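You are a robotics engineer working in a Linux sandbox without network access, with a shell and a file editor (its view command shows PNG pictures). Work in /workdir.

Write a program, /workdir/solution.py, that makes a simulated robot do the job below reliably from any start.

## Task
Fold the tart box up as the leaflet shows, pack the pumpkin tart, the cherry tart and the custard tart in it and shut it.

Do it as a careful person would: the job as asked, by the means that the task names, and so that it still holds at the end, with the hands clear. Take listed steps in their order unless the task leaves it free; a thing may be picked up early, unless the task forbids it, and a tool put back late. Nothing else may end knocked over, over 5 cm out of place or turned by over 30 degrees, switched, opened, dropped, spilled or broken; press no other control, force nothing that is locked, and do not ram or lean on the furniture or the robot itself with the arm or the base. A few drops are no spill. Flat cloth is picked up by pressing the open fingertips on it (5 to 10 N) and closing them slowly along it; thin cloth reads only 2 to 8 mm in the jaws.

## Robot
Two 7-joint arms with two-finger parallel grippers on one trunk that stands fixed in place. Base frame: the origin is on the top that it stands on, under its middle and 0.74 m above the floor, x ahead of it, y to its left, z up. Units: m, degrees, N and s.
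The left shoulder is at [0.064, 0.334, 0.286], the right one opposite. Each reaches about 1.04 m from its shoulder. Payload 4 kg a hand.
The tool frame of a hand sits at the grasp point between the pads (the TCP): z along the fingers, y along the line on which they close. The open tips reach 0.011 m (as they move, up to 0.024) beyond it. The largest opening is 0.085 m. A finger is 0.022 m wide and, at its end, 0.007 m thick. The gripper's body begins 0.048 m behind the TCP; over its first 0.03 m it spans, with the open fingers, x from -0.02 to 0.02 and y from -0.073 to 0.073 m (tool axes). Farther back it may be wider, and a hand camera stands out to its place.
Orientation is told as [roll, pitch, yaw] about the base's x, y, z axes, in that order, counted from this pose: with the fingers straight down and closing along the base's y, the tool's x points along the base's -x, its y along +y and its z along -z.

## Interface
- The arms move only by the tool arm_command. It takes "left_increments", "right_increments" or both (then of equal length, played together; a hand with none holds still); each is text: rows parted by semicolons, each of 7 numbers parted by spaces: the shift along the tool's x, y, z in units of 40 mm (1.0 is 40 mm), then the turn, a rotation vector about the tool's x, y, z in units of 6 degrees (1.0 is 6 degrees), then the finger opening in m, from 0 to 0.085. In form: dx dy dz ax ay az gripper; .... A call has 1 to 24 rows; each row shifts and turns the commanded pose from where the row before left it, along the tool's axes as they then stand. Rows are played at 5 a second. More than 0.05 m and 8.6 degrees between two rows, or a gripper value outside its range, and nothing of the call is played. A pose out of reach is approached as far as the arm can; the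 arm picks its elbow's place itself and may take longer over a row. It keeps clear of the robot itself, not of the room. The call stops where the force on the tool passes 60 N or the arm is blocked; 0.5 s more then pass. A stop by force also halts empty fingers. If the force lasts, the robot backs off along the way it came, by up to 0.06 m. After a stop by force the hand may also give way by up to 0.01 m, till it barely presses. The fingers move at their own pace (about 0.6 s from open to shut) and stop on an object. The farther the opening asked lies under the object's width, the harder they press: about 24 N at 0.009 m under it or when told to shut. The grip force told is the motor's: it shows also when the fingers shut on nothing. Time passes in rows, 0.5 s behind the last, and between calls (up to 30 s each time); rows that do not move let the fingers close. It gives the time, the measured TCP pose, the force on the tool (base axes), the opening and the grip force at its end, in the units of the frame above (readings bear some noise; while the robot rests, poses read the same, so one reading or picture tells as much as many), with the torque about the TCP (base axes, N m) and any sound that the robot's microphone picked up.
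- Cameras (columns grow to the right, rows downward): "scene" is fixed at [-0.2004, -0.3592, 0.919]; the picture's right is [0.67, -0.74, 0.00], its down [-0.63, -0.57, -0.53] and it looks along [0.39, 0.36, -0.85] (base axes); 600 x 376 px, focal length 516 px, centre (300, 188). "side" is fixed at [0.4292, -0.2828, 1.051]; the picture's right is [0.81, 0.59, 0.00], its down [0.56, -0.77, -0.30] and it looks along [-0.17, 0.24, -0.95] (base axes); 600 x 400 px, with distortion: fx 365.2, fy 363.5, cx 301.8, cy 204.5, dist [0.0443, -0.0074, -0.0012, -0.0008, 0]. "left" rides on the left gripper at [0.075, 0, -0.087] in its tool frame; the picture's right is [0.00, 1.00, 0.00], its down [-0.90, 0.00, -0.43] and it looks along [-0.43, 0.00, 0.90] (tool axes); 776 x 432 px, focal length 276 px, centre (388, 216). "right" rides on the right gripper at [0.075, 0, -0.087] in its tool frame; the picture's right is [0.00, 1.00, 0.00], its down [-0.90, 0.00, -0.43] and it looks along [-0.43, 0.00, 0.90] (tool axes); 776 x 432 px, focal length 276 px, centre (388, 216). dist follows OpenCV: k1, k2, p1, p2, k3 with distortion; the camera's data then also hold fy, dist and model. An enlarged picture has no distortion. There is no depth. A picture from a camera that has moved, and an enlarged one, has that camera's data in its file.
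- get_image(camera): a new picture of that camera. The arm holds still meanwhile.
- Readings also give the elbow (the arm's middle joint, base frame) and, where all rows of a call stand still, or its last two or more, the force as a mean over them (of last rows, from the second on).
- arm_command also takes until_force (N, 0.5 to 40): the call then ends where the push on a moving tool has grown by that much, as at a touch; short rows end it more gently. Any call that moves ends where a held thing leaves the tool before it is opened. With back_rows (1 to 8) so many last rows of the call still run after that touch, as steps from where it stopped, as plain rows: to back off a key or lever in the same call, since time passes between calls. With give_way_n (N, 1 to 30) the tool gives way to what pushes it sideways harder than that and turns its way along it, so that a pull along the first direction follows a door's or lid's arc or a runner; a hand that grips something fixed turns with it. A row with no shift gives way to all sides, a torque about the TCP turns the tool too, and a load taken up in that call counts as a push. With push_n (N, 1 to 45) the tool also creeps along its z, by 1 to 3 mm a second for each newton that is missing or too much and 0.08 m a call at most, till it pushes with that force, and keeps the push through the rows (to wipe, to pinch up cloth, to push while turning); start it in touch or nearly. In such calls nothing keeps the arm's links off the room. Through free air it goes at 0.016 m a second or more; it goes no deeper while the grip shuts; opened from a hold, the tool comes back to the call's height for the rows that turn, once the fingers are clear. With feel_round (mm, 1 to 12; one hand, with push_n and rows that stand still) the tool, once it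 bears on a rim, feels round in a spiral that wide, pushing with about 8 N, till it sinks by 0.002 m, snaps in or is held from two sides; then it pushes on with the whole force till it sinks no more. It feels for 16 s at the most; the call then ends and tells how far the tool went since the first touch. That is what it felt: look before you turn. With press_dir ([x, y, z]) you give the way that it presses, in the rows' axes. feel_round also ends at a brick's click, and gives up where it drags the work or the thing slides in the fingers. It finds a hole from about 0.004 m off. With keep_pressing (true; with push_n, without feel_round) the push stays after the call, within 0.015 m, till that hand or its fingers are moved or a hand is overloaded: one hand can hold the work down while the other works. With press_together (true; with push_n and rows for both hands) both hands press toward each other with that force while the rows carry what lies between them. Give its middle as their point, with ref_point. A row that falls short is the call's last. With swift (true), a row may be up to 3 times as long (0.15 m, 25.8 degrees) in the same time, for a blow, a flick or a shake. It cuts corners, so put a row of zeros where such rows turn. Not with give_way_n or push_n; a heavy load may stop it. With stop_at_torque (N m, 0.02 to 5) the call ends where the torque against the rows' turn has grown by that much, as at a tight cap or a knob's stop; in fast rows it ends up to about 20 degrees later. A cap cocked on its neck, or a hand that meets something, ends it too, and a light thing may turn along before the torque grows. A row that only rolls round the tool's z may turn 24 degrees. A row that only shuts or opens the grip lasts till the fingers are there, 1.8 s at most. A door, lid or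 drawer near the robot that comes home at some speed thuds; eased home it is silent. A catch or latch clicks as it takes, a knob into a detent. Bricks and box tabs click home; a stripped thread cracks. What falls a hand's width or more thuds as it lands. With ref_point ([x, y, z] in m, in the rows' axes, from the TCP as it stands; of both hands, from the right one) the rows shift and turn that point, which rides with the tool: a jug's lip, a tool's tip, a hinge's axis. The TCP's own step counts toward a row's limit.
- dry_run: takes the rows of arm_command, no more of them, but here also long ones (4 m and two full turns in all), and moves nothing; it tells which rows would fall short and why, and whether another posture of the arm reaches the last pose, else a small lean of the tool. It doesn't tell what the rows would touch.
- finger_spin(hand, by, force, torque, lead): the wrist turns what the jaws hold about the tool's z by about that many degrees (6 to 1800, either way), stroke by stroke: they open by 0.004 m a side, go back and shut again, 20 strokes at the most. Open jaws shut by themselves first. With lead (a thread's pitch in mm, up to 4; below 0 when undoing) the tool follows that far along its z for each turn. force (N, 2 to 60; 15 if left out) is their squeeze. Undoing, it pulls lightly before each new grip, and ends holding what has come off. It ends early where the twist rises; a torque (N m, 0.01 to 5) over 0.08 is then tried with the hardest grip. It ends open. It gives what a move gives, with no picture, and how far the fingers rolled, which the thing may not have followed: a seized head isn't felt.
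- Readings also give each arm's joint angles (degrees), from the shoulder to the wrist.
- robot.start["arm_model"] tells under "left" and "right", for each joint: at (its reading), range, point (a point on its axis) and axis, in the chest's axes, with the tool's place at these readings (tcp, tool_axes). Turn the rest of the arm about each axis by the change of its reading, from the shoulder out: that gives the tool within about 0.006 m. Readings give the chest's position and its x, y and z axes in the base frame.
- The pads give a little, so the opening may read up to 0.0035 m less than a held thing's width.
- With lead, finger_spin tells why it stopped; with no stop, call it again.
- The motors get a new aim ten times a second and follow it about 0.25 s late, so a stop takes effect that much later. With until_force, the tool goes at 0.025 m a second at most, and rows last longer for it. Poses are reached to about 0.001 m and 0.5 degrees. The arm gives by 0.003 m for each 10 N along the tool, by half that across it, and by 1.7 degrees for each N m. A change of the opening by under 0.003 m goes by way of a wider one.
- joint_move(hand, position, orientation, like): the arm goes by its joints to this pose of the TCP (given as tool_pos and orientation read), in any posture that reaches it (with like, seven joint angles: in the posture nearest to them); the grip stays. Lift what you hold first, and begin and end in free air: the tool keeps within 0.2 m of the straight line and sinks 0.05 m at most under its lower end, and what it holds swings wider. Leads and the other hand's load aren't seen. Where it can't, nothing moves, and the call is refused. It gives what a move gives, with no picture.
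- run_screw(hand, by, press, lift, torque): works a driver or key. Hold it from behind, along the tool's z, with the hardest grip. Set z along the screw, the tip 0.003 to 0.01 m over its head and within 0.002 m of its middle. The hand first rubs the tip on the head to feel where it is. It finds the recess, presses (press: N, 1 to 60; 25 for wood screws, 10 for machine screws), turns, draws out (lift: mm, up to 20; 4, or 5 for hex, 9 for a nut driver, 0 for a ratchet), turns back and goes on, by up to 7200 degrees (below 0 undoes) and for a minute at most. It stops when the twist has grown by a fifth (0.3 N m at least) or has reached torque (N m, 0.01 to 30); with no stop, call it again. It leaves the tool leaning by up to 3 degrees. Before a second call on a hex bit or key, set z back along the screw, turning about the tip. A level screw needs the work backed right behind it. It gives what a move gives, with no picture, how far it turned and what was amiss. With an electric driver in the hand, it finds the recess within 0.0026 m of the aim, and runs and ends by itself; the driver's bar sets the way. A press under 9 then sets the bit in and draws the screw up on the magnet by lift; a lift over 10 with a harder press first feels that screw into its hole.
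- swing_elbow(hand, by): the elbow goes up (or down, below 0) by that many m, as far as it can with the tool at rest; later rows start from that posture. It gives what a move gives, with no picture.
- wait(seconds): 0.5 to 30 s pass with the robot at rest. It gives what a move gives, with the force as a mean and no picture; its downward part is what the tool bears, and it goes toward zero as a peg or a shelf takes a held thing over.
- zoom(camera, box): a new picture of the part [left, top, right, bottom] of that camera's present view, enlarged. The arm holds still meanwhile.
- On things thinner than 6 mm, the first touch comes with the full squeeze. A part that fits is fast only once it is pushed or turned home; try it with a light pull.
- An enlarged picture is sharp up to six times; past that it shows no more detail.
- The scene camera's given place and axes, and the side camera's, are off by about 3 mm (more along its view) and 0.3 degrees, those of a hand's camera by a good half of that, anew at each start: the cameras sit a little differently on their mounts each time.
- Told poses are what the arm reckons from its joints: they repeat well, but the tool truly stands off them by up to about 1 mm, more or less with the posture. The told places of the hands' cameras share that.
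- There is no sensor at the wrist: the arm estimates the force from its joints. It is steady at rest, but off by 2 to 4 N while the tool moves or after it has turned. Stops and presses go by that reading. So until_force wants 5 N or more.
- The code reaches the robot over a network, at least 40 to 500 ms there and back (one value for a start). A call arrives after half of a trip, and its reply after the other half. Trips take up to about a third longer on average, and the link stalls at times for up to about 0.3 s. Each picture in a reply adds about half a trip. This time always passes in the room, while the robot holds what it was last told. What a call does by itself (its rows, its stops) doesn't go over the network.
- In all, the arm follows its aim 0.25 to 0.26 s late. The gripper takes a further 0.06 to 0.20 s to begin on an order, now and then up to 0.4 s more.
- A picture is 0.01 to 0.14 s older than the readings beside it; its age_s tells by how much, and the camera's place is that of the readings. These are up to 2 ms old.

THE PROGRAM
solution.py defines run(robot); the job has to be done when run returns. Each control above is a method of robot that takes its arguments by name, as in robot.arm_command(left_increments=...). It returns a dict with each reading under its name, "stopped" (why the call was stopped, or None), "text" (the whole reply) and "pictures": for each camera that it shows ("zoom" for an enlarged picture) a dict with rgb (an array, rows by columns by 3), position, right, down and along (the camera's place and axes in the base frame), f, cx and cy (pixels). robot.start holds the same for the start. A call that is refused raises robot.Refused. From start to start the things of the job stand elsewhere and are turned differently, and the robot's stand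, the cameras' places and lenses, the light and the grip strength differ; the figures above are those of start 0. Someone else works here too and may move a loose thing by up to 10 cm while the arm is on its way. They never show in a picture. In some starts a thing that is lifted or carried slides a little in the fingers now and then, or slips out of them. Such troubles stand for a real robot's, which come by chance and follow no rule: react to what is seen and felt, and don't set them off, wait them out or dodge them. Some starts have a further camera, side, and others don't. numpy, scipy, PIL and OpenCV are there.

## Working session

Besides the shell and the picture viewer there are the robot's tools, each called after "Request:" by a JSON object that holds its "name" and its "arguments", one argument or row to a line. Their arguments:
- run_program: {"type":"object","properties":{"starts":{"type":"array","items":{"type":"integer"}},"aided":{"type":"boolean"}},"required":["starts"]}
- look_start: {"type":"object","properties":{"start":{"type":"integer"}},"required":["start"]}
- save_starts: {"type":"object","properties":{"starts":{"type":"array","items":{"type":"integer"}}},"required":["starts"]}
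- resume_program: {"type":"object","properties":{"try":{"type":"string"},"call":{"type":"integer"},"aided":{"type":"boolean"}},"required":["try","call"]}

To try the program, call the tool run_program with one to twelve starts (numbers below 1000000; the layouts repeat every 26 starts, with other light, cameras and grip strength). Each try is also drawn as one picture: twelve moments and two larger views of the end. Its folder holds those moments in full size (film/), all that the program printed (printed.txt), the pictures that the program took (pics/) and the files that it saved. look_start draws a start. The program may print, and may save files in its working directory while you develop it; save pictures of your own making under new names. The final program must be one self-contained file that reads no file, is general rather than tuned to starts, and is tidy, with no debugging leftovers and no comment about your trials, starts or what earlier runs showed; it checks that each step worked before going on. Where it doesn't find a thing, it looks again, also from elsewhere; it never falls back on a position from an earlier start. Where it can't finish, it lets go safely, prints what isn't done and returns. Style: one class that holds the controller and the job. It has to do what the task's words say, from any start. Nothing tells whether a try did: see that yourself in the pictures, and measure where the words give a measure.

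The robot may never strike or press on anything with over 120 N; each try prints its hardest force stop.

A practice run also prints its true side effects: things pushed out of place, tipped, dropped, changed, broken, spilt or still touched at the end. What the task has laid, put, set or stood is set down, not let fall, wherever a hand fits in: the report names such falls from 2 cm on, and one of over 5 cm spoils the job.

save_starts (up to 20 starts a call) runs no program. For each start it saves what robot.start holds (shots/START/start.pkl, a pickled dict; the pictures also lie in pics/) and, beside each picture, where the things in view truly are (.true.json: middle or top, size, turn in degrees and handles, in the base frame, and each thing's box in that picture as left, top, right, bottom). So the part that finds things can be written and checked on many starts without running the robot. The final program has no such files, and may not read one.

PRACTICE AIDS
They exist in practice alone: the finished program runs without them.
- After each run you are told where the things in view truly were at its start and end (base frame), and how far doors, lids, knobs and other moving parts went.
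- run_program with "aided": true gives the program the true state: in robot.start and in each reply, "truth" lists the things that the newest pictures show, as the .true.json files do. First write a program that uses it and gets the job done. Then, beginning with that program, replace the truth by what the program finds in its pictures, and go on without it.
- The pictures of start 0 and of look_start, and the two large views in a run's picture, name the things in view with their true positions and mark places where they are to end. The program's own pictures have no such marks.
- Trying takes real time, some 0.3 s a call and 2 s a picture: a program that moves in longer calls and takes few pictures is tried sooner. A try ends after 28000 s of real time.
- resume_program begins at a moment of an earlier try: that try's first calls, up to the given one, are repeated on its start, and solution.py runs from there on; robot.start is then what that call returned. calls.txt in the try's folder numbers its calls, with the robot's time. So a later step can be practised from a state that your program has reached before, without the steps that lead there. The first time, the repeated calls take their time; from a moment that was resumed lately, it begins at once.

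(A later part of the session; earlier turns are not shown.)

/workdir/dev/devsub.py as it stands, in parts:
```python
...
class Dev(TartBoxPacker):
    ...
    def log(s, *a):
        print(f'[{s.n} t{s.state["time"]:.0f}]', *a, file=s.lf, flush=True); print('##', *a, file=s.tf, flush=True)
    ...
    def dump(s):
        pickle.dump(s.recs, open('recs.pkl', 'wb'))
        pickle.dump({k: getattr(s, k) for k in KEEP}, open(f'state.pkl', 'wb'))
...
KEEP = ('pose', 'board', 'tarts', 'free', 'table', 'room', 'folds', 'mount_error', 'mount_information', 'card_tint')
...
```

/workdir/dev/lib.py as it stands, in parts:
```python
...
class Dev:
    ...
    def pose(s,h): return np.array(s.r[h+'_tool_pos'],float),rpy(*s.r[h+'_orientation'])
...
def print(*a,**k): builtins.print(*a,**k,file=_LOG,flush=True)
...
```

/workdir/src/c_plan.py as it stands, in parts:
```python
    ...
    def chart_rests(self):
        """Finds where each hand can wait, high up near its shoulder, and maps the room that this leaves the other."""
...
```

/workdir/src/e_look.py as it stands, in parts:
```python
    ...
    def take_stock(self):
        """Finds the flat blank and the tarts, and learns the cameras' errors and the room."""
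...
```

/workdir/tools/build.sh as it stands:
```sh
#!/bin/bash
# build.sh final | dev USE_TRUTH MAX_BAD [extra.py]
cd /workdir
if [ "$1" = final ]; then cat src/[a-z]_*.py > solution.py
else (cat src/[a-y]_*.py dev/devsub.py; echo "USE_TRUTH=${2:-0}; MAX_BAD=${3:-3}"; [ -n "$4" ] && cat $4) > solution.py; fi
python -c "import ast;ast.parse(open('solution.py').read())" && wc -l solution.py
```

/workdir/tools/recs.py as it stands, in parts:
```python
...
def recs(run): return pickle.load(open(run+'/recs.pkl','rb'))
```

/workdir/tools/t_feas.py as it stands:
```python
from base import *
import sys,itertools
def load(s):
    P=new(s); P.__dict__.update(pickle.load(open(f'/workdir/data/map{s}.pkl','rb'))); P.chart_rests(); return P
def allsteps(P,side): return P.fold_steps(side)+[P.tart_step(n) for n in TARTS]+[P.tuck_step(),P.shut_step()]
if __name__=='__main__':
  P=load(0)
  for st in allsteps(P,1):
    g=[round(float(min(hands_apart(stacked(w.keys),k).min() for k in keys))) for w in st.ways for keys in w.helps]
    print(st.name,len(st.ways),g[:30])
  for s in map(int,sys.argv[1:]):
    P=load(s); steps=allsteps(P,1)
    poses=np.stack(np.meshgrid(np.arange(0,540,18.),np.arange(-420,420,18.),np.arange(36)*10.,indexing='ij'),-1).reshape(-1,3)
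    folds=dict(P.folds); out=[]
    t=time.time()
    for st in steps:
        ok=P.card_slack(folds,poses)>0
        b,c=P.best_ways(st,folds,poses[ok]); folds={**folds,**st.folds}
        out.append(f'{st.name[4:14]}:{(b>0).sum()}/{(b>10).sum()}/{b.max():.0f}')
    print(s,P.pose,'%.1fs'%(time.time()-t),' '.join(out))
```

Request:
{"name": "run_program", "arguments": {
  "starts": [132,147,137,154,152,131,149,150,133,136],
  "aided": true
}}

```text
start 132: the program ran to its end; ended at 846 s after 407 calls; force stops 0; side effects: none; picture: runs/069_start132/film.png
truly, at the start (base frame, m): tart box middle [0.243, 0.115, 0.002], turned 48.0 degrees; pumpkin tart middle [0.316, -0.194, 0.019], turned 80.0 degrees; tart box inside top [0.242, 0.116, 0.003], turned 48.0 degrees; cherry tart middle [0.231, -0.179, 0.019], turned 80.0 degrees; custard tart middle [0.147, -0.165, 0.019], turned 80.0 degrees; tart box right front ear middle [0.386, 0.127, 0.002], turned to -0.0 degrees (shut 90.0, open 0.0); tart box inner wall middle [0.351, 0.018, 0.002], turned to 0.0 degrees (shut 90.0, open 0.0); tart board middle [0.231, -0.179, 0.005], turned 80.0 degrees; tart box wall top middle [0.333, 0.034, 0.002], turned to -0.0 degrees (shut 90.0, open 0.0); tart box front wall middle [0.315, 0.05, 0.002], turned to -0.0 degrees (shut 90.0, open 0.0); tart box right side middle [0.313, 0.193, 0.002], turned to 0.0 degrees (shut 90.0, open 0.0); tart box left front ear middle [0.247, -0.029, 0.002], turned to -0.0 degrees (shut 90.0, open 0.0)
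truly, at the end (base frame, m): tart box middle [0.33, 0.007, 0.002], turned -101.0 degrees; pumpkin tart middle [0.342, -0.039, 0.012], turned 79.0 degrees; tart box inside top [0.332, 0.007, 0.003], turned -101.0 degrees; cherry tart middle [0.358, 0.044, 0.012], turned 79.0 degrees; custard tart middle [0.305, 0.01, 0.012], turned 90.0 degrees; tart board middle [0.231, -0.179, 0.005], turned 80.0 degrees; tart box right lid wing middle [0.318, -0.072, 0.025], turned to 87.2 degrees (shut 90.0, open 0.0); tart box right side middle [0.315, -0.076, 0.022], turned to 89.2 degrees (shut 90.0, open 0.0); tart box right back ear middle [0.391, -0.067, 0.022], turned to 90.3 degrees (shut 90.0, open 0.0); tart box lid middle [0.335, 0.006, 0.04], turned to 91.1 degrees (shut 90.0, open 0.0); tart box wall top middle [0.258, 0.021, 0.043], turned to 80.0 degrees (shut 90.0, open 0.0); tart box right front ear middle [0.247, -0.037, 0.022], turned to 89.5 degrees (shut 90.0, open 0.0); tart box back wall middle [0.406, -0.007, 0.022], turned to 90.6 degrees (shut 90.0, open 0.0); tart box left back ear middle [0.412, 0.053, 0.022], turned to 94.4 degrees (shut 90.0, open 0.0); tart box left lid wing middle [0.348, 0.085, 0.025], turned to 87.2 degrees (shut 90.0, open 0.0); tart box left side middle [0.346, 0.09, 0.022], turned to 89.3 degrees (shut 90.0, open 0.0)
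truly, parts that move: tart box right front ear turns from 90 (shut) to 0 (open) degrees: -0 at the start, -6.6 to 152.2 on the way, 89.5 at the end; tart box inner wall turns from 90 (shut) to 0 (open) degrees: 0 at the start, 0 to 102.9 on the way, 98.9 at the end; tart box wall top turns from 90 (shut) to 0 (open) degrees: -0 at the start, -0.1 to 97.8 on the way, 80 at the end; tart box front wall turns from 90 (shut) to 0 (open) degrees: -0 at the start, -0.1 to 90.9 on the way, 89.4 at the end; tart box right side turns from 90 (shut) to 0 (open) degrees: 0 at the start, 0 to 137.5 on the way, 89.2 at the end; tart box left front ear turns from 90 (shut) to 0 (open) degrees: -0 at the start, -4.7 to 154.4 on the way, 89.5 at the end; tart box right back ear turns from 90 (shut) to 0 (open) degrees: 0 at the start, -6.6 to 159.2 on the way, 90.3 at the end; tart box back wall turns from 90 (shut) to 0 (open) degrees: -0 at the start, -0.5 to 90.6 on the way, 90.6 at the end
the front wall: the inner wall did not go down

start 147: the program ran to its end; ended at 796 s after 457 calls; force stops 0; side effects: none; picture: runs/069_start147/film.png
truly, at the start (base frame, m): tart box middle [0.173, 0.166, 0.002], turned 95.0 degrees; pumpkin tart middle [0.355, 0.462, 0.019], turned -164.0 degrees; tart box inside top [0.172, 0.166, 0.003], turned 95.0 degrees; cherry tart middle [0.379, 0.379, 0.019], turned -164.0 degrees; custard tart middle [0.403, 0.297, 0.019], turned -164.0 degrees; tart box leaflet middle [0.435, -0.112, 0.133], turned -130.0 degrees; tart board middle [0.379, 0.379, 0.005], turned -164.0 degrees; tart box left front ear middle [0.281, 0.071, 0.002], turned to -0.0 degrees (shut 90.0, open 0.0); tart box inner wall middle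 [0.317, 0.179, 0.002], turned to 0.0 degrees (shut 90.0, open 0.0); tart box wall top middle [0.294, 0.177, 0.002], turned to -0.0 degrees (shut 90.0, open 0.0); tart box front wall middle [0.27, 0.175, 0.002], turned to -0.0 degrees (shut 90.0, open 0.0); tart box left side middle [0.182, 0.062, 0.002], turned to 0.0 degrees (shut 90.0, open 0.0); tart box right front ear middle [0.263, 0.279, 0.002], turned to -0.0 degrees (shut 90.0, open 0.0); tart box left back ear middle [0.086, 0.054, 0.002], turned to 0.0 degrees (shut 90.0, open 0.0); tart box right side middle [0.164, 0.27, 0.002], turned to 0.0 degrees (shut 90.0, open 0.0); tart box back wall middle [0.076, 0.158, 0.002], turned to -0.0 degrees (shut 90.0, open 0.0)
truly, at the end (base frame, m): tart box middle [0.201, 0.087, 0.002], turned 25.0 degrees; pumpkin tart middle [0.23, 0.124, 0.012], turned -159.0 degrees; tart box inside top [0.2, 0.088, 0.003], turned 25.0 degrees; cherry tart middle [0.158, 0.088, 0.012], turned -158.0 degrees; custard tart middle [0.212, 0.063, 0.012], turned -168.0 degrees; tart box leaflet middle [0.435, -0.112, 0.133], turned -130.0 degrees; tart box wall top middle [0.232, 0.02, 0.043], turned to 81.7 degrees (shut 90.0, open 0.0); tart box left front ear middle [0.179, -0.005, 0.022], turned to 89.5 degrees (shut 90.0, open 0.0); tart box lid middle [0.199, 0.091, 0.04], turned to 91.1 degrees (shut 90.0, open 0.0); tart box front wall middle [0.234, 0.017, 0.022], turned to 89.3 degrees (shut 90.0, open 0.0); tart box inner wall middle [0.231, 0.024, 0.023], turned to 97.2 degrees (shut 90.0, open 0.0); tart box lid flap middle [0.228, 0.029, 0.023], turned to 99.8 degrees (shut 90.0, open 0.0); tart box right lid wing middle [0.273, 0.123, 0.025], turned to 87.2 degrees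 (shut 90.0, open 0.0); tart box right side middle [0.278, 0.123, 0.022], turned to 89.2 degrees (shut 90.0, open 0.0); tart box right front ear middle [0.285, 0.045, 0.022], turned to 89.5 degrees (shut 90.0, open 0.0); tart box right back ear middle [0.226, 0.179, 0.022], turned to 90.8 degrees (shut 90.0, open 0.0)
truly, parts that move: tart box left front ear turns from 90 (shut) to 0 (open) degrees: -0 at the start, -2.7 to 155.3 on the way, 89.5 at the end; tart box inner wall turns from 90 (shut) to 0 (open) degrees: 0 at the start, 0 to 108.9 on the way, 97.2 at the end; tart box wall top turns from 90 (shut) to 0 (open) degrees: -0 at the start, -0 to 88.7 on the way, 81.7 at the end; tart box front wall turns from 90 (shut) to 0 (open) degrees: -0 at the start, -0.2 to 90.8 on the way, 89.3 at the end; tart box left side turns from 90 (shut) to 0 (open) degrees: 0 at the start, 0 to 135.6 on the way, 89.2 at the end; tart box right front ear turns from 90 (shut) to 0 (open) degrees: -0 at the start, -1.6 to 153.5 on the way, 89.5 at the end; tart box left back ear turns from 90 (shut) to 0 (open) degrees: 0 at the start, -2.7 to 160 on the way, 91 at the end; tart box right side turns from 90 (shut) to 0 (open) degrees: 0 at the start, 0 to 135.1 on the way, 89.2 at the end

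start 137: the program ran to its end; ended at 781 s after 477 calls; force stops 0; side effects: none; picture: runs/069_start137/film.png
truly, at the start (base frame, m): tart box middle [0.114, 0.179, 0.002], turned -132.0 degrees; pumpkin tart middle [0.299, 0.386, 0.019], turned -63.0 degrees; tart box inside top [0.116, 0.178, 0.003], turned -132.0 degrees; cherry tart middle [0.375, 0.425, 0.019], turned -63.0 degrees; custard tart middle [0.452, 0.464, 0.019], turned -63.0 degrees; tart box leaflet middle [0.461, -0.044, 0.133], turned -137.0 degrees; tart board middle [0.375, 0.425, 0.005], turned -63.0 degrees; tart box lid flap middle [0.321, -0.004, 0.002], turned to 0.0 degrees (shut 90.0, open 0.0); tart box lid middle [0.256, 0.054, 0.002], turned to 0.0 degrees (shut 90.0, open 0.0); tart box left lid wing middle [0.321, 0.123, 0.002], turned to 0.0 degrees (shut 90.0, open 0.0); tart box right lid wing middle [0.195, -0.019, 0.002], turned to 0.0 degrees (shut 90.0, open 0.0); tart box back wall middle [0.187, 0.115, 0.002], turned to -0.0 degrees (shut 90.0, open 0.0); tart box left back ear middle [0.256, 0.193, 0.002], turned to 0.0 degrees (shut 90.0, open 0.0); tart box right back ear middle [0.117, 0.037, 0.002], turned to 0.0 degrees (shut 90.0, open 0.0)
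truly, at the end (base frame, m): tart box middle [0.285, 0.169, 0.002], turned 47.0 degrees; pumpkin tart middle [0.299, 0.214, 0.012], turned -137.0 degrees; tart box inside top [0.284, 0.17, 0.003], turned 47.0 degrees; cherry tart middle [0.242, 0.153, 0.012], turned -137.0 degrees; custard tart middle [0.303, 0.152, 0.012], turned -146.0 degrees; tart box wall top middle [0.339, 0.119, 0.043], turned to 81.7 degrees (shut 90.0, open 0.0); tart box lid middle [0.282, 0.172, 0.04], turned to 91.3 degrees (shut 90.0, open 0.0); tart box inner wall middle [0.336, 0.122, 0.023], turned to 97.2 degrees (shut 90.0, open 0.0); tart box right lid wing middle [0.338, 0.229, 0.025], turned to 87.2 degrees (shut 90.0, open 0.0); tart box lid flap middle [0.331, 0.126, 0.022], turned to 100.2 degrees (shut 90.0, open 0.0); tart box right front ear middle [0.379, 0.162, 0.022], turned to 89.5 degrees (shut 90.0, open 0.0); tart box front wall middle [0.341, 0.117, 0.022], turned to 89.3 degrees (shut 90.0, open 0.0); tart box right side middle [0.343, 0.231, 0.022], turned to 89.2 degrees (shut 90.0, open 0.0); tart box left front ear middle [0.299, 0.076, 0.022], turned to 89.5 degrees (shut 90.0, open 0.0); tart box left lid wing middle [0.229, 0.112, 0.025], turned to 87.2 degrees (shut 90.0, open 0.0); tart box back wall middle [0.229, 0.221, 0.022], turned to 90.5 degrees (shut 90.0, open 0.0)
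truly, parts that move: tart box lid flap turns from 90 (shut) to 0 (open) degrees: 0 at the start, 0 to 171.9 on the way, 100.2 at the end; tart box lid turns from 90 (shut) to 0 (open) degrees: 0 at the start, -0.8 to 91.3 on the way, 91.3 at the end; tart box left lid wing turns from 90 (shut) to 0 (open) degrees: 0 at the start, 0 to 95.1 on the way, 87.2 at the end; tart box right lid wing turns from 90 (shut) to 0 (open) degrees: 0 at the start, 0 to 99.8 on the way, 87.2 at the end; tart box back wall turns from 90 (shut) to 0 (open) degrees: -0 at the start, -0.4 to 90.5 on the way, 90.5 at the end; tart box left back ear turns from 90 (shut) to 0 (open) degrees: 0 at the start, -3 to 160.4 on the way, 90.6 at the end; tart box right back ear turns from 90 (shut) to 0 (open) degrees: 0 at the start, -5.8 to 162.6 on the way, 91.9 at the end; tart box left side turns from 90 (shut) to 0 (open) degrees: 0 at the start, 0 to 135.8 on the way, 89.2 at the end

start 154: the program ran to its end; ended at 823 s after 459 calls; force stops 0; side effects: none; picture: runs/069_start154/film.png
truly, at the start (base frame, m): tart box middle [0.153, 0.198, 0.002], turned -146.0 degrees; pumpkin tart middle [0.438, 0.472, 0.019], turned 156.0 degrees; tart box inside top [0.154, 0.196, 0.003], turned -146.0 degrees; cherry tart middle [0.403, 0.393, 0.019], turned 156.0 degrees; custard tart middle [0.368, 0.315, 0.019], turned 156.0 degrees; tart box leaflet middle [0.463, -0.077, 0.133], turned -129.0 degrees; tart box lid flap middle [0.307, -0.032, 0.002], turned to 0.0 degrees (shut 90.0, open 0.0); tart box left lid wing middle [0.339, 0.091, 0.002], turned to 0.0 degrees (shut 90.0, open 0.0); tart board middle [0.403, 0.393, 0.005], turned 156.0 degrees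; tart box lid middle [0.258, 0.041, 0.002], turned to 0.0 degrees (shut 90.0, open 0.0); tart box left back ear middle [0.293, 0.176, 0.002], turned to 0.0 degrees (shut 90.0, open 0.0); tart box right lid wing middle [0.181, -0.015, 0.002], turned to 0.0 degrees (shut 90.0, open 0.0); tart box back wall middle [0.207, 0.117, 0.002], turned to -0.0 degrees (shut 90.0, open 0.0); tart box left front ear middle [0.184, 0.338, 0.002], turned to -0.0 degrees (shut 90.0, open 0.0); tart box left side middle [0.24, 0.256, 0.002], turned to 0.0 degrees (shut 90.0, open 0.0)
truly, at the end (base frame, m): tart box middle [0.215, 0.085, 0.002], turned 24.0 degrees; pumpkin tart middle [0.243, 0.12, 0.012], turned 59.0 degrees; tart box inside top [0.214, 0.086, 0.003], turned 24.0 degrees; cherry tart middle [0.167, 0.085, 0.012], turned 160.0 degrees; custard tart middle [0.225, 0.06, 0.012], turned 149.0 degrees; tart box lid middle [0.213, 0.089, 0.04], turned to 91.4 degrees (shut 90.0, open 0.0); tart box wall top middle [0.245, 0.018, 0.043], turned to 81.6 degrees (shut 90.0, open 0.0); tart box right lid wing middle [0.287, 0.119, 0.024], turned to 87.2 degrees (shut 90.0, open 0.0); tart box right side middle [0.292, 0.119, 0.022], turned to 89.2 degrees (shut 90.0, open 0.0); tart box back wall middle [0.184, 0.155, 0.022], turned to 90.6 degrees (shut 90.0, open 0.0); tart box inner wall middle [0.243, 0.021, 0.023], turned to 97.3 degrees (shut 90.0, open 0.0); tart box lid flap middle [0.241, 0.026, 0.022], turned to 97.5 degrees (shut 90.0, open 0.0); tart box right front ear middle [0.298, 0.041, 0.022], turned to 89.5 degrees (shut 90.0, open 0.0); tart box front wall middle [0.246, 0.015, 0.022], turned to 89.3 degrees (shut 90.0, open 0.0); tart box left lid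 wing middle [0.141, 0.054, 0.024], turned to 87.2 degrees (shut 90.0, open 0.0); tart box left back ear middle [0.129, 0.127, 0.022], turned to 90.0 degrees (shut 90.0, open 0.0)
truly, parts that move: tart box lid flap turns from 90 (shut) to 0 (open) degrees: 0 at the start, 0 to 170.9 on the way, 97.5 at the end; tart box left lid wing turns from 90 (shut) to 0 (open) degrees: 0 at the start, 0 to 97.2 on the way, 87.2 at the end; tart box lid turns from 90 (shut) to 0 (open) degrees: 0 at the start, -0.6 to 91.4 on the way, 91.4 at the end; tart box left back ear turns from 90 (shut) to 0 (open) degrees: 0 at the start, -1.2 to 158.5 on the way, 90 at the end; tart box right lid wing turns from 90 (shut) to 0 (open) degrees: 0 at the start, 0 to 95.1 on the way, 87.2 at the end; tart box back wall turns from 90 (shut) to 0 (open) degrees: -0 at the start, -0.4 to 90.6 on the way, 90.6 at the end; tart box left front ear turns from 90 (shut) to 0 (open) degrees: -0 at the start, -1.3 to 152.2 on the way, 89.5 at the end; tart box left side turns from 90 (shut) to 0 (open) degrees: 0 at the start, 0 to 134.8 on the way, 89.2 at the end

start 152: the program ran to its end; ended at 988 s after 469 calls; force stops 0; side effects: none; picture: runs/069_start152/film.png
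truly, at the start (base frame, m): tart box middle [0.172, 0.139, 0.002], turned 79.0 degrees; pumpkin tart middle [0.446, -0.188, 0.019], turned 28.0 degrees; tart box inside top [0.171, 0.139, 0.003], turned 79.0 degrees; cherry tart middle [0.406, -0.112, 0.019], turned 28.0 degrees; custard tart middle [0.365, -0.036, 0.019], turned 28.0 degrees; tart box inner wall middle [0.314, 0.11, 0.002], turned to 0.0 degrees (shut 90.0, open 0.0); tart box wall top middle [0.291, 0.115, 0.002], turned to -0.0 degrees (shut 90.0, open 0.0); tart box front wall middle [0.268, 0.119, 0.002], turned to -0.0 degrees (shut 90.0, open 0.0); tart board middle [0.406, -0.112, 0.005], turned 28.0 degrees; tart box right front ear middle [0.29, 0.222, 0.002], turned to -0.0 degrees (shut 90.0, open 0.0); tart box left front ear middle [0.249, 0.017, 0.002], turned to -0.0 degrees (shut 90.0, open 0.0); tart box right side middle [0.193, 0.241, 0.002], turned to 0.0 degrees (shut 90.0, open 0.0); tart box left side middle [0.152, 0.036, 0.002], turned to 0.0 degrees (shut 90.0, open 0.0)
truly, at the end (base frame, m): tart box middle [0.287, 0.111, 0.002], turned -151.0 degrees; pumpkin tart middle [0.26, 0.074, 0.012], turned -44.0 degrees; tart box inside top [0.288, 0.11, 0.003], turned -151.0 degrees; cherry tart middle [0.331, 0.117, 0.012], turned -45.0 degrees; custard tart middle [0.274, 0.135, 0.012], turned -33.0 degrees; tart board middle [0.406, -0.112, 0.005], turned 28.0 degrees; tart box lid middle [0.29, 0.108, 0.04], turned to 91.3 degrees (shut 90.0, open 0.0); tart box wall top middle [0.252, 0.176, 0.043], turned to 84.1 degrees (shut 90.0, open 0.0); tart box left lid wing middle [0.359, 0.148, 0.025], turned to 87.2 degrees (shut 90.0, open 0.0); tart box left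 side middle [0.361, 0.152, 0.022], turned to 89.3 degrees (shut 90.0, open 0.0); tart box left back ear middle [0.376, 0.078, 0.022], turned to 93.0 degrees (shut 90.0, open 0.0); tart box back wall middle [0.324, 0.045, 0.022], turned to 90.6 degrees (shut 90.0, open 0.0); tart box lid flap middle [0.257, 0.167, 0.022], turned to 101.9 degrees (shut 90.0, open 0.0); tart box inner wall middle [0.254, 0.173, 0.023], turned to 94.9 degrees (shut 90.0, open 0.0); tart box left front ear middle [0.303, 0.204, 0.022], turned to 89.5 degrees (shut 90.0, open 0.0); tart box front wall middle [0.25, 0.179, 0.022], turned to 89.3 degrees (shut 90.0, open 0.0)
truly, parts that move: tart box inner wall turns from 90 (shut) to 0 (open) degrees: 0 at the start, 0 to 108.7 on the way, 94.9 at the end; tart box wall top turns from 90 (shut) to 0 (open) degrees: -0 at the start, -0 to 98.5 on the way, 84.1 at the end; tart box front wall turns from 90 (shut) to 0 (open) degrees: -0 at the start, -0.2 to 90.8 on the way, 89.3 at the end; tart box right front ear turns from 90 (shut) to 0 (open) degrees: -0 at the start, -1.4 to 151.8 on the way, 89.5 at the end; tart box left front ear turns from 90 (shut) to 0 (open) degrees: -0 at the start, -6.7 to 152.8 on the way, 89.5 at the end; tart box right side turns from 90 (shut) to 0 (open) degrees: 0 at the start, 0 to 135 on the way, 89.2 at the end; tart box left side turns from 90 (shut) to 0 (open) degrees: 0 at the start, -0.1 to 137.5 on the way, 89.3 at the end; tart box right back ear turns from 90 (shut) to 0 (open) degrees: 0 at the start, -1.4 to 156 on the way, 89.6 at the end
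the cherry tart: the fingers did not shut on the tart

start 131: the program ran to its end; ended at 707 s after 410 calls; force stops 0; side effects: none; picture: runs/069_start131/film.png
truly, at the start (base frame, m): tart box middle [0.124, 0.177, 0.002], turned -169.0 degrees; pumpkin tart middle [0.252, 0.385, 0.019], turned -4.0 degrees; tart box inside top [0.125, 0.176, 0.003], turned -169.0 degrees; cherry tart middle [0.258, 0.471, 0.019], turned -4.0 degrees; custard tart middle [0.265, 0.556, 0.019], turned -4.0 degrees; tart box leaflet middle [0.57, 0.052, 0.133], turned -103.0 degrees; tart box left back ear middle [0.245, 0.102, 0.002], turned to 0.0 degrees (shut 90.0, open 0.0); tart box left lid wing middle [0.253, 0.006, 0.002], turned to 0.0 degrees (shut 90.0, open 0.0); tart board middle [0.258, 0.471, 0.005], turned -4.0 degrees; tart box left side middle [0.227, 0.197, 0.002], turned to 0.0 degrees (shut 90.0, open 0.0); tart box lid middle [0.159, -0.009, 0.002], turned to 0.0 degrees (shut 90.0, open 0.0); tart box back wall middle [0.142, 0.082, 0.002], turned to -0.0 degrees (shut 90.0, open 0.0); tart box left front ear middle [0.209, 0.294, 0.002], turned to -0.0 degrees (shut 90.0, open 0.0); tart box lid flap middle [0.175, -0.095, 0.002], turned to 0.0 degrees (shut 90.0, open 0.0)
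truly, at the end (base frame, m): tart box middle [0.209, 0.063, 0.002], turned 20.0 degrees; pumpkin tart middle [0.24, 0.098, 0.012], turned 96.0 degrees; tart box inside top [0.208, 0.065, 0.003], turned 20.0 degrees; cherry tart middle [0.164, 0.067, 0.012], turned -4.0 degrees; tart box lid middle [0.207, 0.067, 0.04], turned to 91.3 degrees (shut 90.0, open 0.0); tart box wall top middle [0.234, -0.006, 0.043], turned to 83.1 degrees (shut 90.0, open 0.0); tart box right lid wing middle [0.283, 0.093, 0.025], turned to 87.2 degrees (shut 90.0, open 0.0); tart box right side middle [0.288, 0.092, 0.022], turned to 89.2 degrees (shut 90.0, open 0.0); tart box inner wall middle [0.233, -0.002, 0.023], turned to 95.8 degrees (shut 90.0, open 0.0); tart box lid flap middle [0.23, 0.004, 0.022], turned to 102.1 degrees (shut 90.0, open 0.0); tart box right front ear middle [0.289, 0.015, 0.022], turned to 89.5 degrees (shut 90.0, open 0.0); tart box front wall middle [0.235, -0.009, 0.022], turned to 89.3 degrees (shut 90.0, open 0.0); tart box back wall middle [0.182, 0.135, 0.022], turned to 90.6 degrees (shut 90.0, open 0.0); tart box left front ear middle [0.179, -0.026, 0.022], turned to 89.5 degrees (shut 90.0, open 0.0); tart box left lid wing middle [0.132, 0.037, 0.025], turned to 87.2 degrees (shut 90.0, open 0.0); tart box left side middle [0.129, 0.034, 0.022], turned to 89.2 degrees (shut 90.0, open 0.0)
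truly, parts that move: tart box left back ear turns from 90 (shut) to 0 (open) degrees: 0 at the start, -5.2 to 158.6 on the way, 90.1 at the end; tart box left lid wing turns from 90 (shut) to 0 (open) degrees: 0 at the start, 0 to 98.2 on the way, 87.2 at the end; tart box left side turns from 90 (shut) to 0 (open) degrees: 0 at the start, 0 to 136.8 on the way, 89.2 at the end; tart box lid turns from 90 (shut) to 0 (open) degrees: 0 at the start, -0.7 to 91.3 on the way, 91.3 at the end; tart box back wall turns from 90 (shut) to 0 (open) degrees: -0 at the start, -0.3 to 90.6 on the way, 90.6 at the end; tart box left front ear turns from 90 (shut) to 0 (open) degrees: -0 at the start, -5.2 to 152 on the way, 89.5 at the end; tart box lid flap turns from 90 (shut) to 0 (open) degrees: 0 at the start, 0 to 172 on the way, 102.1 at the end; tart box front wall turns from 90 (shut) to 0 (open) degrees: -0 at the start, -0.2 to 90.8 on the way, 89.3 at the end

start 149: the program ran to its end; ended at 19 s after 13 calls; force stops 0; side effects: none; picture: runs/069_start149/film.png
truly, at the start (base frame, m): tart box middle [0.207, 0.198, 0.002], turned 148.0 degrees; pumpkin tart middle [0.465, 0.518, 0.019], turned 102.0 degrees; tart box inside top [0.206, 0.197, 0.003], turned 148.0 degrees; cherry tart middle [0.381, 0.499, 0.019], turned 102.0 degrees; custard tart middle [0.297, 0.481, 0.019], turned 102.0 degrees; tart box leaflet middle [0.416, -0.119, 0.133], turned -150.0 degrees; tart box left back ear middle [0.245, 0.061, 0.002], turned to 0.0 degrees (shut 90.0, open 0.0); tart box left side middle [0.296, 0.144, 0.002], turned to 0.0 degrees (shut 90.0, open 0.0); tart board middle [0.381, 0.499, 0.005], turned 102.0 degrees;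 tart box left lid wing middle [0.187, -0.015, 0.002], turned to 0.0 degrees (shut 90.0, open 0.0); tart box left front ear middle [0.347, 0.228, 0.002], turned to -0.0 degrees (shut 90.0, open 0.0); tart box back wall middle [0.156, 0.115, 0.002], turned to -0.0 degrees (shut 90.0, open 0.0); tart box lid middle [0.108, 0.037, 0.002], turned to 0.0 degrees (shut 90.0, open 0.0); tart box front wall middle [0.258, 0.281, 0.002], turned to -0.0 degrees (shut 90.0, open 0.0); tart box wall top middle [0.27, 0.302, 0.002], turned to -0.0 degrees (shut 90.0, open 0.0); tart box inner wall middle [0.282, 0.322, 0.002], turned to 0.0 degrees (shut 90.0, open 0.0)
truly, at the end (base frame, m): tart box middle [0.207, 0.198, 0.002], turned 148.0 degrees; pumpkin tart middle [0.465, 0.518, 0.019], turned 102.0 degrees; tart box inside top [0.206, 0.197, 0.003], turned 148.0 degrees; cherry tart middle [0.381, 0.499, 0.019], turned 102.0 degrees; custard tart middle [0.297, 0.481, 0.019], turned 102.0 degrees; tart box leaflet middle [0.416, -0.119, 0.133], turned -150.0 degrees; tart box left side middle [0.296, 0.144, 0.002], turned to 0.0 degrees (shut 90.0, open 0.0); tart box left front ear middle [0.347, 0.228, 0.002], turned to -0.0 degrees (shut 90.0, open 0.0); tart box left back ear middle [0.245, 0.061, 0.002], turned to 0.0 degrees (shut 90.0, open 0.0); tart box front wall middle [0.258, 0.281, 0.002], turned to -0.0 degrees (shut 90.0, open 0.0); tart box wall top middle [0.27, 0.302, 0.002], turned to -0.0 degrees (shut 90.0, open 0.0); tart box inner wall middle [0.282, 0.322, 0.002], turned to 0.0 degrees (shut 90.0, open 0.0); tart box back wall middle [0.156, 0.115, 0.002], turned to -0.0 degrees (shut 90.0, open 0.0); tart box left lid wing middle [0.187,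 -0.015, 0.002], turned to 0.0 degrees (shut 90.0, open 0.0); tart box right side middle [0.117, 0.253, 0.002], turned to 0.0 degrees (shut 90.0, open 0.0); tart box right front ear middle [0.169, 0.337, 0.002], turned to -0.0 degrees (shut 90.0, open 0.0)
truly, parts that move: tart box left back ear turns from 90 (shut) to 0 (open) degrees: 0 at the start, 0 to 0 on the way, 0 at the end; tart box left side turns from 90 (shut) to 0 (open) degrees: 0 at the start, 0 to 0 on the way, 0 at the end; tart box left lid wing turns from 90 (shut) to 0 (open) degrees: 0 at the start, 0 to 0 on the way, 0 at the end; tart box left front ear turns from 90 (shut) to 0 (open) degrees: -0 at the start, -0 to -0 on the way, -0 at the end; tart box back wall turns from 90 (shut) to 0 (open) degrees: -0 at the start, -0 to -0 on the way, -0 at the end; tart box lid turns from 90 (shut) to 0 (open) degrees: 0 at the start, 0 to 0 on the way, 0 at the end; tart box front wall turns from 90 (shut) to 0 (open) degrees: -0 at the start, -0 to -0 on the way, -0 at the end; tart box wall top turns from 90 (shut) to 0 (open) degrees: -0 at the start, -0 to -0 on the way, -0 at the end

start 150: the program ran to its end; ended at 853 s after 459 calls; force stops 0; side effects: none; picture: runs/069_start150/film.png
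truly, at the start (base frame, m): tart box middle [0.114, 0.134, 0.002], turned 149.0 degrees; pumpkin tart middle [0.402, 0.364, 0.019], turned 15.0 degrees; tart box inside top [0.113, 0.133, 0.003], turned 149.0 degrees; cherry tart middle [0.38, 0.448, 0.019], turned 15.0 degrees; custard tart middle [0.359, 0.531, 0.019], turned 15.0 degrees; tart box leaflet middle [0.438, -0.094, 0.133], turned -123.0 degrees; tart box left side middle [0.204, 0.081, 0.002], turned to 0.0 degrees (shut 90.0, open 0.0); tart box left front ear middle [0.254, 0.166, 0.002], turned to -0.0 degrees (shut 90.0, open 0.0); tart box left back ear middle [0.154, -0.002, 0.002], turned to 0.0 degrees (shut 90.0, open 0.0); tart board middle [0.38, 0.448, 0.005], turned 15.0 degrees; tart box front wall middle [0.163, 0.218, 0.002], turned to -0.0 degrees (shut 90.0, open 0.0); tart box wall top middle [0.175, 0.238, 0.002], turned to -0.0 degrees (shut 90.0, open 0.0); tart box inner wall middle [0.187, 0.258, 0.002], turned to 0.0 degrees (shut 90.0, open 0.0); tart box left lid wing middle [0.097, -0.08, 0.002], turned to 0.0 degrees (shut 90.0, open 0.0); tart box back wall middle [0.064, 0.05, 0.002], turned to -0.0 degrees (shut 90.0, open 0.0)
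truly, at the end (base frame, m): tart box middle [0.197, 0.074, 0.002], turned 20.0 degrees; pumpkin tart middle [0.229, 0.107, 0.012], turned 13.0 degrees; tart box inside top [0.197, 0.075, 0.003], turned 20.0 degrees; custard tart middle [0.207, 0.05, 0.012], turned 4.0 degrees; tart box wall top middle [0.222, 0.004, 0.043], turned to 79.6 degrees (shut 90.0, open 0.0); tart box left front ear middle [0.167, -0.015, 0.022], turned to 89.5 degrees (shut 90.0, open 0.0); tart box leaflet middle [0.438, -0.094, 0.133], turned -123.0 degrees; tart box front wall middle [0.223, 0.001, 0.022], turned to 89.4 degrees (shut 90.0, open 0.0); tart box inner wall middle [0.221, 0.008, 0.024], turned to 99.2 degrees (shut 90.0, open 0.0); tart box lid middle [0.196, 0.078, 0.04], turned to 91.1 degrees (shut 90.0, open 0.0); tart box lid flap middle [0.219, 0.013, 0.022], turned to 98.6 degrees (shut 90.0, open 0.0); tart box right front ear middle [0.277, 0.024, 0.022], turned to 89.5 degrees (shut 90.0, open 0.0); tart box right lid wing middle [0.272, 0.103, 0.025], turned to 87.2 degrees (shut 90.0, open 0.0); tart box right side middle [0.277, 0.102, 0.022], turned to 89.1 degrees (shut 90.0, open 0.0); tart box right back ear middle [0.23, 0.163, 0.022], turned to 90.0 degrees (shut 90.0, open 0.0); tart box back wall middle [0.172, 0.145, 0.022], turned to 90.6 degrees (shut 90.0, open 0.0)
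truly, parts that move: tart box left side turns from 90 (shut) to 0 (open) degrees: 0 at the start, 0 to 135.9 on the way, 89.2 at the end; tart box left front ear turns from 90 (shut) to 0 (open) degrees: -0 at the start, -3.2 to 151.8 on the way, 89.5 at the end; tart box left back ear turns from 90 (shut) to 0 (open) degrees: 0 at the start, -3.2 to 159.7 on the way, 90.9 at the end; tart box front wall turns from 90 (shut) to 0 (open) degrees: -0 at the start, -0.1 to 90.9 on the way, 89.4 at the end; tart box wall top turns from 90 (shut) to 0 (open) degrees: -0 at the start, -0 to 86.9 on the way, 79.6 at the end; tart box inner wall turns from 90 (shut) to 0 (open) degrees: 0 at the start, 0 to 109.1 on the way, 99.2 at the end; tart box left lid wing turns from 90 (shut) to 0 (open) degrees: 0 at the start, 0 to 98.7 on the way, 87.2 at the end; tart box back wall turns from 90 (shut) to 0 (open) degrees: -0 at the start, -0.3 to 90.6 on the way, 90.6 at the end

start 133: the program ran to its end; ended at 763 s after 440 calls; force stops 0; side effects: none; picture: runs/069_start133/film.png
truly, at the start (base frame, m): tart box middle [0.151, 0.157, 0.002], turned 126.0 degrees; pumpkin tart middle [0.247, -0.151, 0.019], turned -180.0 degrees; tart box inside top [0.15, 0.156, 0.003], turned 126.0 degrees; cherry tart middle [0.247, -0.237, 0.019], turned -180.0 degrees; custard tart middle [0.248, -0.323, 0.019], turned -180.0 degrees; tart box left front ear middle [0.293, 0.131, 0.002], turned to -0.0 degrees (shut 90.0, open 0.0); tart box inner wall middle [0.268, 0.242, 0.002], turned to 0.0 degrees (shut 90.0, open 0.0); tart box wall top middle [0.249, 0.229, 0.002], turned to 0.0 degrees (shut 90.0, open 0.0); tart box front wall middle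 [0.23, 0.214, 0.002], turned to -0.0 degrees (shut 90.0, open 0.0); tart box left side middle [0.213, 0.073, 0.002], turned to 0.0 degrees (shut 90.0, open 0.0); tart board middle [0.247, -0.237, 0.005], turned -180.0 degrees; tart box right front ear middle [0.17, 0.3, 0.002], turned to -0.0 degrees (shut 90.0, open 0.0); tart box left back ear middle [0.135, 0.016, 0.002], turned to 0.0 degrees (shut 90.0, open 0.0)
truly, at the end (base frame, m): tart box middle [0.288, 0.11, 0.002], turned -137.0 degrees; pumpkin tart middle [0.272, 0.065, 0.012], turned 144.0 degrees; tart box inside top [0.289, 0.108, 0.003], turned -137.0 degrees; cherry tart middle [0.331, 0.123, 0.012], turned 144.0 degrees; custard tart middle [0.269, 0.13, 0.012], turned -7.0 degrees; tart board middle [0.247, -0.237, 0.005], turned -180.0 degrees; tart box lid middle [0.291, 0.106, 0.04], turned to 91.0 degrees (shut 90.0, open 0.0); tart box wall top middle [0.238, 0.163, 0.043], turned to 83.6 degrees (shut 90.0, open 0.0); tart box left lid wing middle [0.349, 0.163, 0.025], turned to 87.2 degrees (shut 90.0, open 0.0); tart box left back ear middle [0.382, 0.098, 0.022], turned to 91.7 degrees (shut 90.0, open 0.0); tart box back wall middle [0.34, 0.054, 0.022], turned to 90.7 degrees (shut 90.0, open 0.0); tart box left side middle [0.35, 0.167, 0.022], turned to 89.2 degrees (shut 90.0, open 0.0); tart box lid flap middle [0.245, 0.156, 0.022], turned to 101.1 degrees (shut 90.0, open 0.0); tart box inner wall middle [0.241, 0.161, 0.023], turned to 95.3 degrees (shut 90.0, open 0.0); tart box right back ear middle [0.292, 0.016, 0.022], turned to 95.2 degrees (shut 90.0, open 0.0); tart box left front ear middle [0.281, 0.203, 0.022], turned to 89.5 degrees (shut 90.0, open 0.0)
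truly, parts that move: tart box left front ear turns from 90 (shut) to 0 (open) degrees: -0 at the start, -1.6 to 155.4 on the way, 89.5 at the end; tart box inner wall turns from 90 (shut) to 0 (open) degrees: 0 at the start, 0 to 108.9 on the way, 95.3 at the end; tart box wall top turns from 90 (shut) to 0 (open) degrees: 0 at the start, 0 to 95.9 on the way, 83.6 at the end; tart box front wall turns from 90 (shut) to 0 (open) degrees: -0 at the start, -0.1 to 90.9 on the way, 89.3 at the end; tart box left side turns from 90 (shut) to 0 (open) degrees: 0 at the start, 0 to 135 on the way, 89.2 at the end; tart box right front ear turns from 90 (shut) to 0 (open) degrees: -0 at the start, -5.4 to 155 on the way, 89.5 at the end; tart box left back ear turns from 90 (shut) to 0 (open) degrees: 0 at the start, -1.6 to 162.2 on the way, 91.7 at the end; tart box right side turns from 90 (shut) to 0 (open) degrees: 0 at the start, -0.1 to 136.9 on the way, 89.3 at the end

start 136: the program ran to its end; ended at 887 s after 436 calls; force stops 0; side effects: none; picture: runs/069_start136/film.png
truly, at the start (base frame, m): tart box middle [0.185, 0.147, 0.002], turned 48.0 degrees; pumpkin tart middle [0.232, -0.176, 0.019], turned 76.0 degrees; tart box inside top [0.184, 0.148, 0.003], turned 48.0 degrees; cherry tart middle [0.148, -0.155, 0.019], turned 76.0 degrees; custard tart middle [0.065, -0.134, 0.019], turned 76.0 degrees; tart box right front ear middle [0.328, 0.157, 0.002], turned to -0.0 degrees (shut 90.0, open 0.0); tart box right side middle [0.256, 0.224, 0.002], turned to 0.0 degrees (shut 90.0, open 0.0); tart box wall top middle [0.274, 0.065, 0.002], turned to -0.0 degrees (shut 90.0, open 0.0); tart box inner wall middle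 [0.292, 0.049, 0.002], turned to 0.0 degrees (shut 90.0, open 0.0); tart box front wall middle [0.257, 0.081, 0.002], turned to -0.0 degrees (shut 90.0, open 0.0); tart box right back ear middle [0.184, 0.289, 0.002], turned to 0.0 degrees (shut 90.0, open 0.0); tart board middle [0.148, -0.155, 0.005], turned 76.0 degrees; tart box left front ear middle [0.188, 0.003, 0.002], turned to -0.0 degrees (shut 90.0, open 0.0); tart box back wall middle [0.113, 0.212, 0.002], turned to -0.0 degrees (shut 90.0, open 0.0)
truly, at the end (base frame, m): tart box middle [0.325, 0.021, 0.002], turned -73.0 degrees; pumpkin tart middle [0.357, -0.014, 0.012], turned 83.0 degrees; tart box inside top [0.327, 0.021, 0.003], turned -73.0 degrees; cherry tart middle [0.332, 0.066, 0.012], turned 83.0 degrees; custard tart middle [0.299, 0.012, 0.012], turned 73.0 degrees; tart box right side middle [0.35, -0.06, 0.022], turned to 89.2 degrees (shut 90.0, open 0.0); tart box right lid wing middle [0.351, -0.055, 0.025], turned to 87.2 degrees (shut 90.0, open 0.0); tart box right front ear middle [0.273, -0.057, 0.022], turned to 89.5 degrees (shut 90.0, open 0.0); tart box lid middle [0.329, 0.022, 0.041], turned to 90.9 degrees (shut 90.0, open 0.0); tart box wall top middle [0.255, -0.001, 0.043], turned to 83.7 degrees (shut 90.0, open 0.0); tart box back wall middle [0.398, 0.044, 0.022], turned to 90.7 degrees (shut 90.0, open 0.0); tart board middle [0.148, -0.155, 0.005], turned 76.0 degrees; tart box right back ear middle [0.412, -0.016, 0.022], turned to 92.5 degrees (shut 90.0, open 0.0); tart box left back ear middle [0.376, 0.101, 0.022], turned to 92.8 degrees (shut 90.0, open 0.0); tart box left lid wing middle [0.303, 0.098, 0.025], turned to 87.2 degrees (shut 90.0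, open 0.0); tart box lid flap middle [0.265, 0.002, 0.023], turned to 101.6 degrees (shut 90.0, open 0.0)
truly, parts that move: tart box right front ear turns from 90 (shut) to 0 (open) degrees: -0 at the start, -5.4 to 153.7 on the way, 89.5 at the end; tart box right side turns from 90 (shut) to 0 (open) degrees: 0 at the start, 0 to 136.9 on the way, 89.2 at the end; tart box wall top turns from 90 (shut) to 0 (open) degrees: -0 at the start, -0.1 to 96.5 on the way, 83.7 at the end; tart box inner wall turns from 90 (shut) to 0 (open) degrees: 0 at the start, 0 to 106.6 on the way, 95.3 at the end; tart box front wall turns from 90 (shut) to 0 (open) degrees: -0 at the start, -0.1 to 91 on the way, 89.3 at the end; tart box right back ear turns from 90 (shut) to 0 (open) degrees: 0 at the start, -5.4 to 162.7 on the way, 92.5 at the end; tart box left front ear turns from 90 (shut) to 0 (open) degrees: -0 at the start, -5 to 154.1 on the way, 89.5 at the end; tart box back wall turns from 90 (shut) to 0 (open) degrees: -0 at the start, -0.3 to 90.7 on the way, 90.7 at the end
the lid: a place was out of reach
the lid: a place was out of reach
```

```bash
cd /workdir; python tools/brief3.py 069 | cut -c1-600; cat runs/069_start149/log.txt | cut -c1-300; grep -h " MB " runs/069*/log.txt | sed 's/.*real/real/'; grep -B7 -A1 TROUBLE runs/069_start136/trace.txt | cut -c1-330 | head -30;  grep -B8 -A3 TROUBLE runs/069_start152/trace.txt | cut -c1-200
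```

```text
== 069_start131 |18:risiwa MV45@33 END t706 uns1 real 1535 elbow -0.3599 MB 397
== 069_start132 |156:frwa T: inner wall did not go down fold@196 END t845 uns2 real 1771 elbow -0.456 MB 378
== 069_start133 |399:wi MV29@424 END t763 uns3 real 1672 elbow -0.3651 MB 379
== 069_start136 |13:risiwa MV24@25 |332:li T: a place was out of reach move<travel@346 |423:lish ERR6@434 ERR4lid=15@436 END t887 uns2 real 1761 elbow -0.367 MB 379
== 069_start137 |16:risiwa MV23@30 END t781 uns2 real 1809 elbow -0.442 MB 397
== 069_start147 END t796 uns3 real 1675 elbow -0.4291 MB 398
== 069_start149 CRASH olution.py", line 1857, in run@13     try: P.run()          ~~~~~^^   File "solution.py", line 1736, in run     self.take_stock()     ~~~~~~~~~~~~~~~^^   File "solution.py", line 1827, in take_stock     super().take_stock(); s.log('stock', s.pose, 'board', s.board, {k: v[:2] for k, v in s.tarts.items()})     ~~~~~~~~~~~~~~~~~~^^   File "solution.py", line 1216, in take_stock     self.chart(views)     ~~~~~~~~~~^^^^^^^   File "solution.py", line 1202, in chart     self.chart_room()     ~~~~~~~~~~~~~~~^^   File "solution.py", line 1093, in chart_room     self.chart_rests() 
== 069_start150 END t852 uns2 real 1745 elbow -0.3941 MB 396
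== 069_start152 |374:chta T: fingers did not shut on tart take_tart<pack@383 |449:lish ERR5lid=17@469 END t987 uns3 real 1882 elbow -0.444 MB 378
== 069_start154 |157:lefrea fe+=11@180 |305:bawa ERR5@328 END t823 uns2 real 1860 elbow -0.4072 MB 398
[13 t18] CRASH olution.py", line 1857, in run
    try: P.run()
         ~~~~~^^
  File "solution.py", line 1736, in run
    self.take_stock()
    ~~~~~~~~~~~~~~~^^
  File "solution.py", line 1827, in take_stock
    super().take_stock(); s.log('stock', s.pose, 'board', s.board, {k: v[:2] for k, v in s.tarts.items()})
    ~~~~~~~~~~~~~~~~~~^^
  File "solution.py", line 1216, in take_stock
    self.chart(views)
    ~~~~~~~~~~^^^^^^^
  File "solution.py", line 1202, in chart
    self.chart_room()
    ~~~~~~~~~~~~~~~^^
  File "solution.py", line 1093, in chart_room
    self.chart_rests()
    ~~~~~~~~~~~~~~~~^^
  File "solution.py", line 576, in chart_rests
    self.elbow_room[OTHER[hand]] = np.minimum.accumulate(gaps[..., ::side], 2)[..., ::side].max(0)
                                   ~~~~~~~~~~~~~~~~~~~~~^^^^^^^^^^^^^^^^^^^^^^
numpy.exceptions.AxisError: axis 2 is out of bounds for array of dimension 1

[13 t18] END  real 55 elbow -0.361 MB 378
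real 1535 elbow -0.3599 MB 397
real 1771 elbow -0.456 MB 378
real 1672 elbow -0.3651 MB 379
real 1761 elbow -0.367 MB 379
real 1809 elbow -0.442 MB 397
real 1675 elbow -0.4291 MB 398
real 55 elbow -0.361 MB 378
real 1745 elbow -0.3941 MB 396
real 1882 elbow -0.444 MB 378
real 1860 elbow -0.4072 MB 398
340 t692 carry<shift_box r [  6.6 -42.8  11. ] F[2.1 0.2 0.9] g9.2 el1 q2 
341 t694 set_grip<shift_box r [  6.5 -42.8  11.8] F[ 2.5 -0.5  0.7] g30.4 el1 q2 
342 t696 lift_hands<look r [-44.  -72.6 290.4] F[ 1.2  2.4 -0.8] g30.4 el2 q3 
##   look mv[ 0.  -0.2  0.3] err[-0.1  0.3 -0.2]  a0.91 d1.0   
##   way right 0 0 slack 24
345 t702 travel l [-134.5   33.7  194.2] F[-0.7  0.7  0.1] g0.0 el14 q-7 r [  0.1 260.8 169.2] F[1.1 2.3 1.6] g0.0 el39 q25 
346 t704 travel l [-97.6  -5.5 158.8] F[-0.9 -0.2  0.7] g0.0 el33 q-16 r [  0.5 260.7 168.9] F[1.9 2.1 1.8] g0.0 el39 q25 left hand out of reach, approached as far as the arm can: row 5 (row 5: the arm would meet the other arm; short by 0.01 m and 5.0 degrees)
## TROUBLE a place was out of reach move<travel
347 t705 lift_hands<look l [-97.5  -5.4 166. ] F[-0.7  0.1  0.3] g0.0 el32 q-16 r [ -0.1 260.8 184.4] F[ 2.1  1.1 -0.1] g0.0 el36 q25 left hand out of reach, approached as far as the arm can: row 1 (row 1: the arm would meet the other arm; short by 0.026 m and 0.0 degrees)
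375 t806 travel<travel_alone l [ -1.1 197.5 290.7] F[-0.3  0.5 -1.2] g0.0 el5 q1 r [122.6  62.7 228. ] F[-0.3  0.2 -0.8] g72.4 el15 q11 
376 t808 travel<travel_alone l [ -1.1 197.5 290.7] F[-0.6  0.8 -2. ] g0.0 el5 q1 r [203.  105.3 162.5] F[-0.5 -0.9  0. ] g72.4 el7 q-0 
377 t810 travel<travel_alone l [ -1.1 197.5 290.7] F[-1.   0.8 -2. ] g0.0 el5 q1 r [271.7 142.  105.1] F[-1.  -0.5  0.8] g72.4 el35 q-12 
378 t812 travel<travel_alone l [ -1.1 197.5 290.7] F[-0.9  1.  -1.7] g0.0 el3 q1 r [293.4 155.4  86.8] F[-0.6 -0.8 -1.5] g72.4 el48 q-16 
380 t814 take_tart<pack r [294.4 157.7  32.3] F[1.3 0.1 0.2] g72.4 el47 q-13 
381 t816 feel_down<take_tart r [293.8 157.4   9.2] F[-0.7  2.1  0.1] g72.4 el45 q-12 stopped in row 1 (right hand): the force on the tool changed by as much as was asked; the commanded pose now lies o
382 t818 take_tart<pack r [294.7 157.   17. ] F[-0.1  1.  -3. ] g72.4 el46 q-12 
383 t819 set_grip<take_tart r [294.5 156.9  11. ] F[-0.3  1.  -2.9] g48.3 el46 q-12 
## TROUBLE the fingers did not shut on the tart take_tart<pack
384 t821 set_grip<let_go r [294.4 156.9  14.5] F[-0.2  0.8 -2.9] g64.3 el46 q-12 
385 t823 lift_hands<let_go r [294.6 156.8  94.9] F[-1.8  0.2 -2.4] g64.3 el49 q-17 
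386 t825 lift_hands<look r [294.6 157.5 289.7] F[-1.  -0.3 -1.9] g64.3 el37 q-21 
```

```bash
cd /workdir; cat > dev/g4.py <<'EOF'


class Stock(Dev):
    def chart(s, views):
        s.recs.append(dict(views=[s.metas[id(v.colour)] for v in views], pose=s.pose.copy(), folds=dict(s.folds), err=s.mount_error.copy(), info=s.mount_information.copy(), tint=dict(s.card_tint), tarts={}, step='chart'))
        s.dump(); super().chart(views)


def run(robot):
    P = Stock(robot)
    try: P.take_stock(); P.log(P.lean_room, {h: len(r) for h, r in P.rests.items()})
    except Exception: P.log('CRASH', traceback.format_exc()[-300:]); pickle.dump({k: getattr(P, k) for k in KEEP}, open('map.pkl', 'wb'))
EOF
tools/build.sh dev 0 7 dev/g4.py; cat > tools/w2.py <<'EOF'
from t_why import *
for f in sorted(glob.glob('/workdir/runs/06[789]*/map.pkl')):
    k=int(f.split('start')[1].split('/')[0]); P=new(k); P.__dict__.update(pickle.load(open(f,'rb'))); P.chart_rests()
    print(k%26,k,[int(x) for x in P.lean_room.values()],[len(r) for r in P.rests.values()],end=' | ')
EOF
cd tools; python w2.py
```

```text
1873 solution.py
0 78 [139, 91] [14, 7] | 9 87 [106, 85] [8, 9] | 10 88 [106, 88] [8, 7] | 11 89 [112, 91] [10, 7] | 12 90 [103, 40] [8, 2] | 13 91 [118, 91] [12, 7] | 14 92 [91, 88] [9, 7] | 15 93 [37, 115] [2, 12] | 19 97 [82, 67] [10, 1] | 20 98 [82, 103] [9, 3] | 2 106 [115, 118] [12, 12] | 4 108 [103, 200] [8, 14] | 5 109 [103, 40] [10, 2] | 8 112 [37, 121] [2, 12] | 9 113 [109, 88] [10, 9] | 15 119 [35, 106] [2, 10] | 16 120 [151, 88] [14, 7] | 17 121 [82, 106] [9, 3] | 18 122 [109, 94] [10, 7] | 21 125 [124, 124] [12, 10] | 23 127 [109, 85] [8, 9] | 1 131 [106, 91] [12, 5] | 2 132 [121, 121] [12, 12] | 3 133 [106, 85] [10, 7] | 6 136 [112, 88] [10, 9] | 7 137 [82, 112] [9, 2] | 17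 147 [82, 97] [9, 3] | 20 150 [82, 97] [10, 3] | 22 152 [82, 118] [9, 12] | 24 154 [82, 97] [9, 2] | 
```

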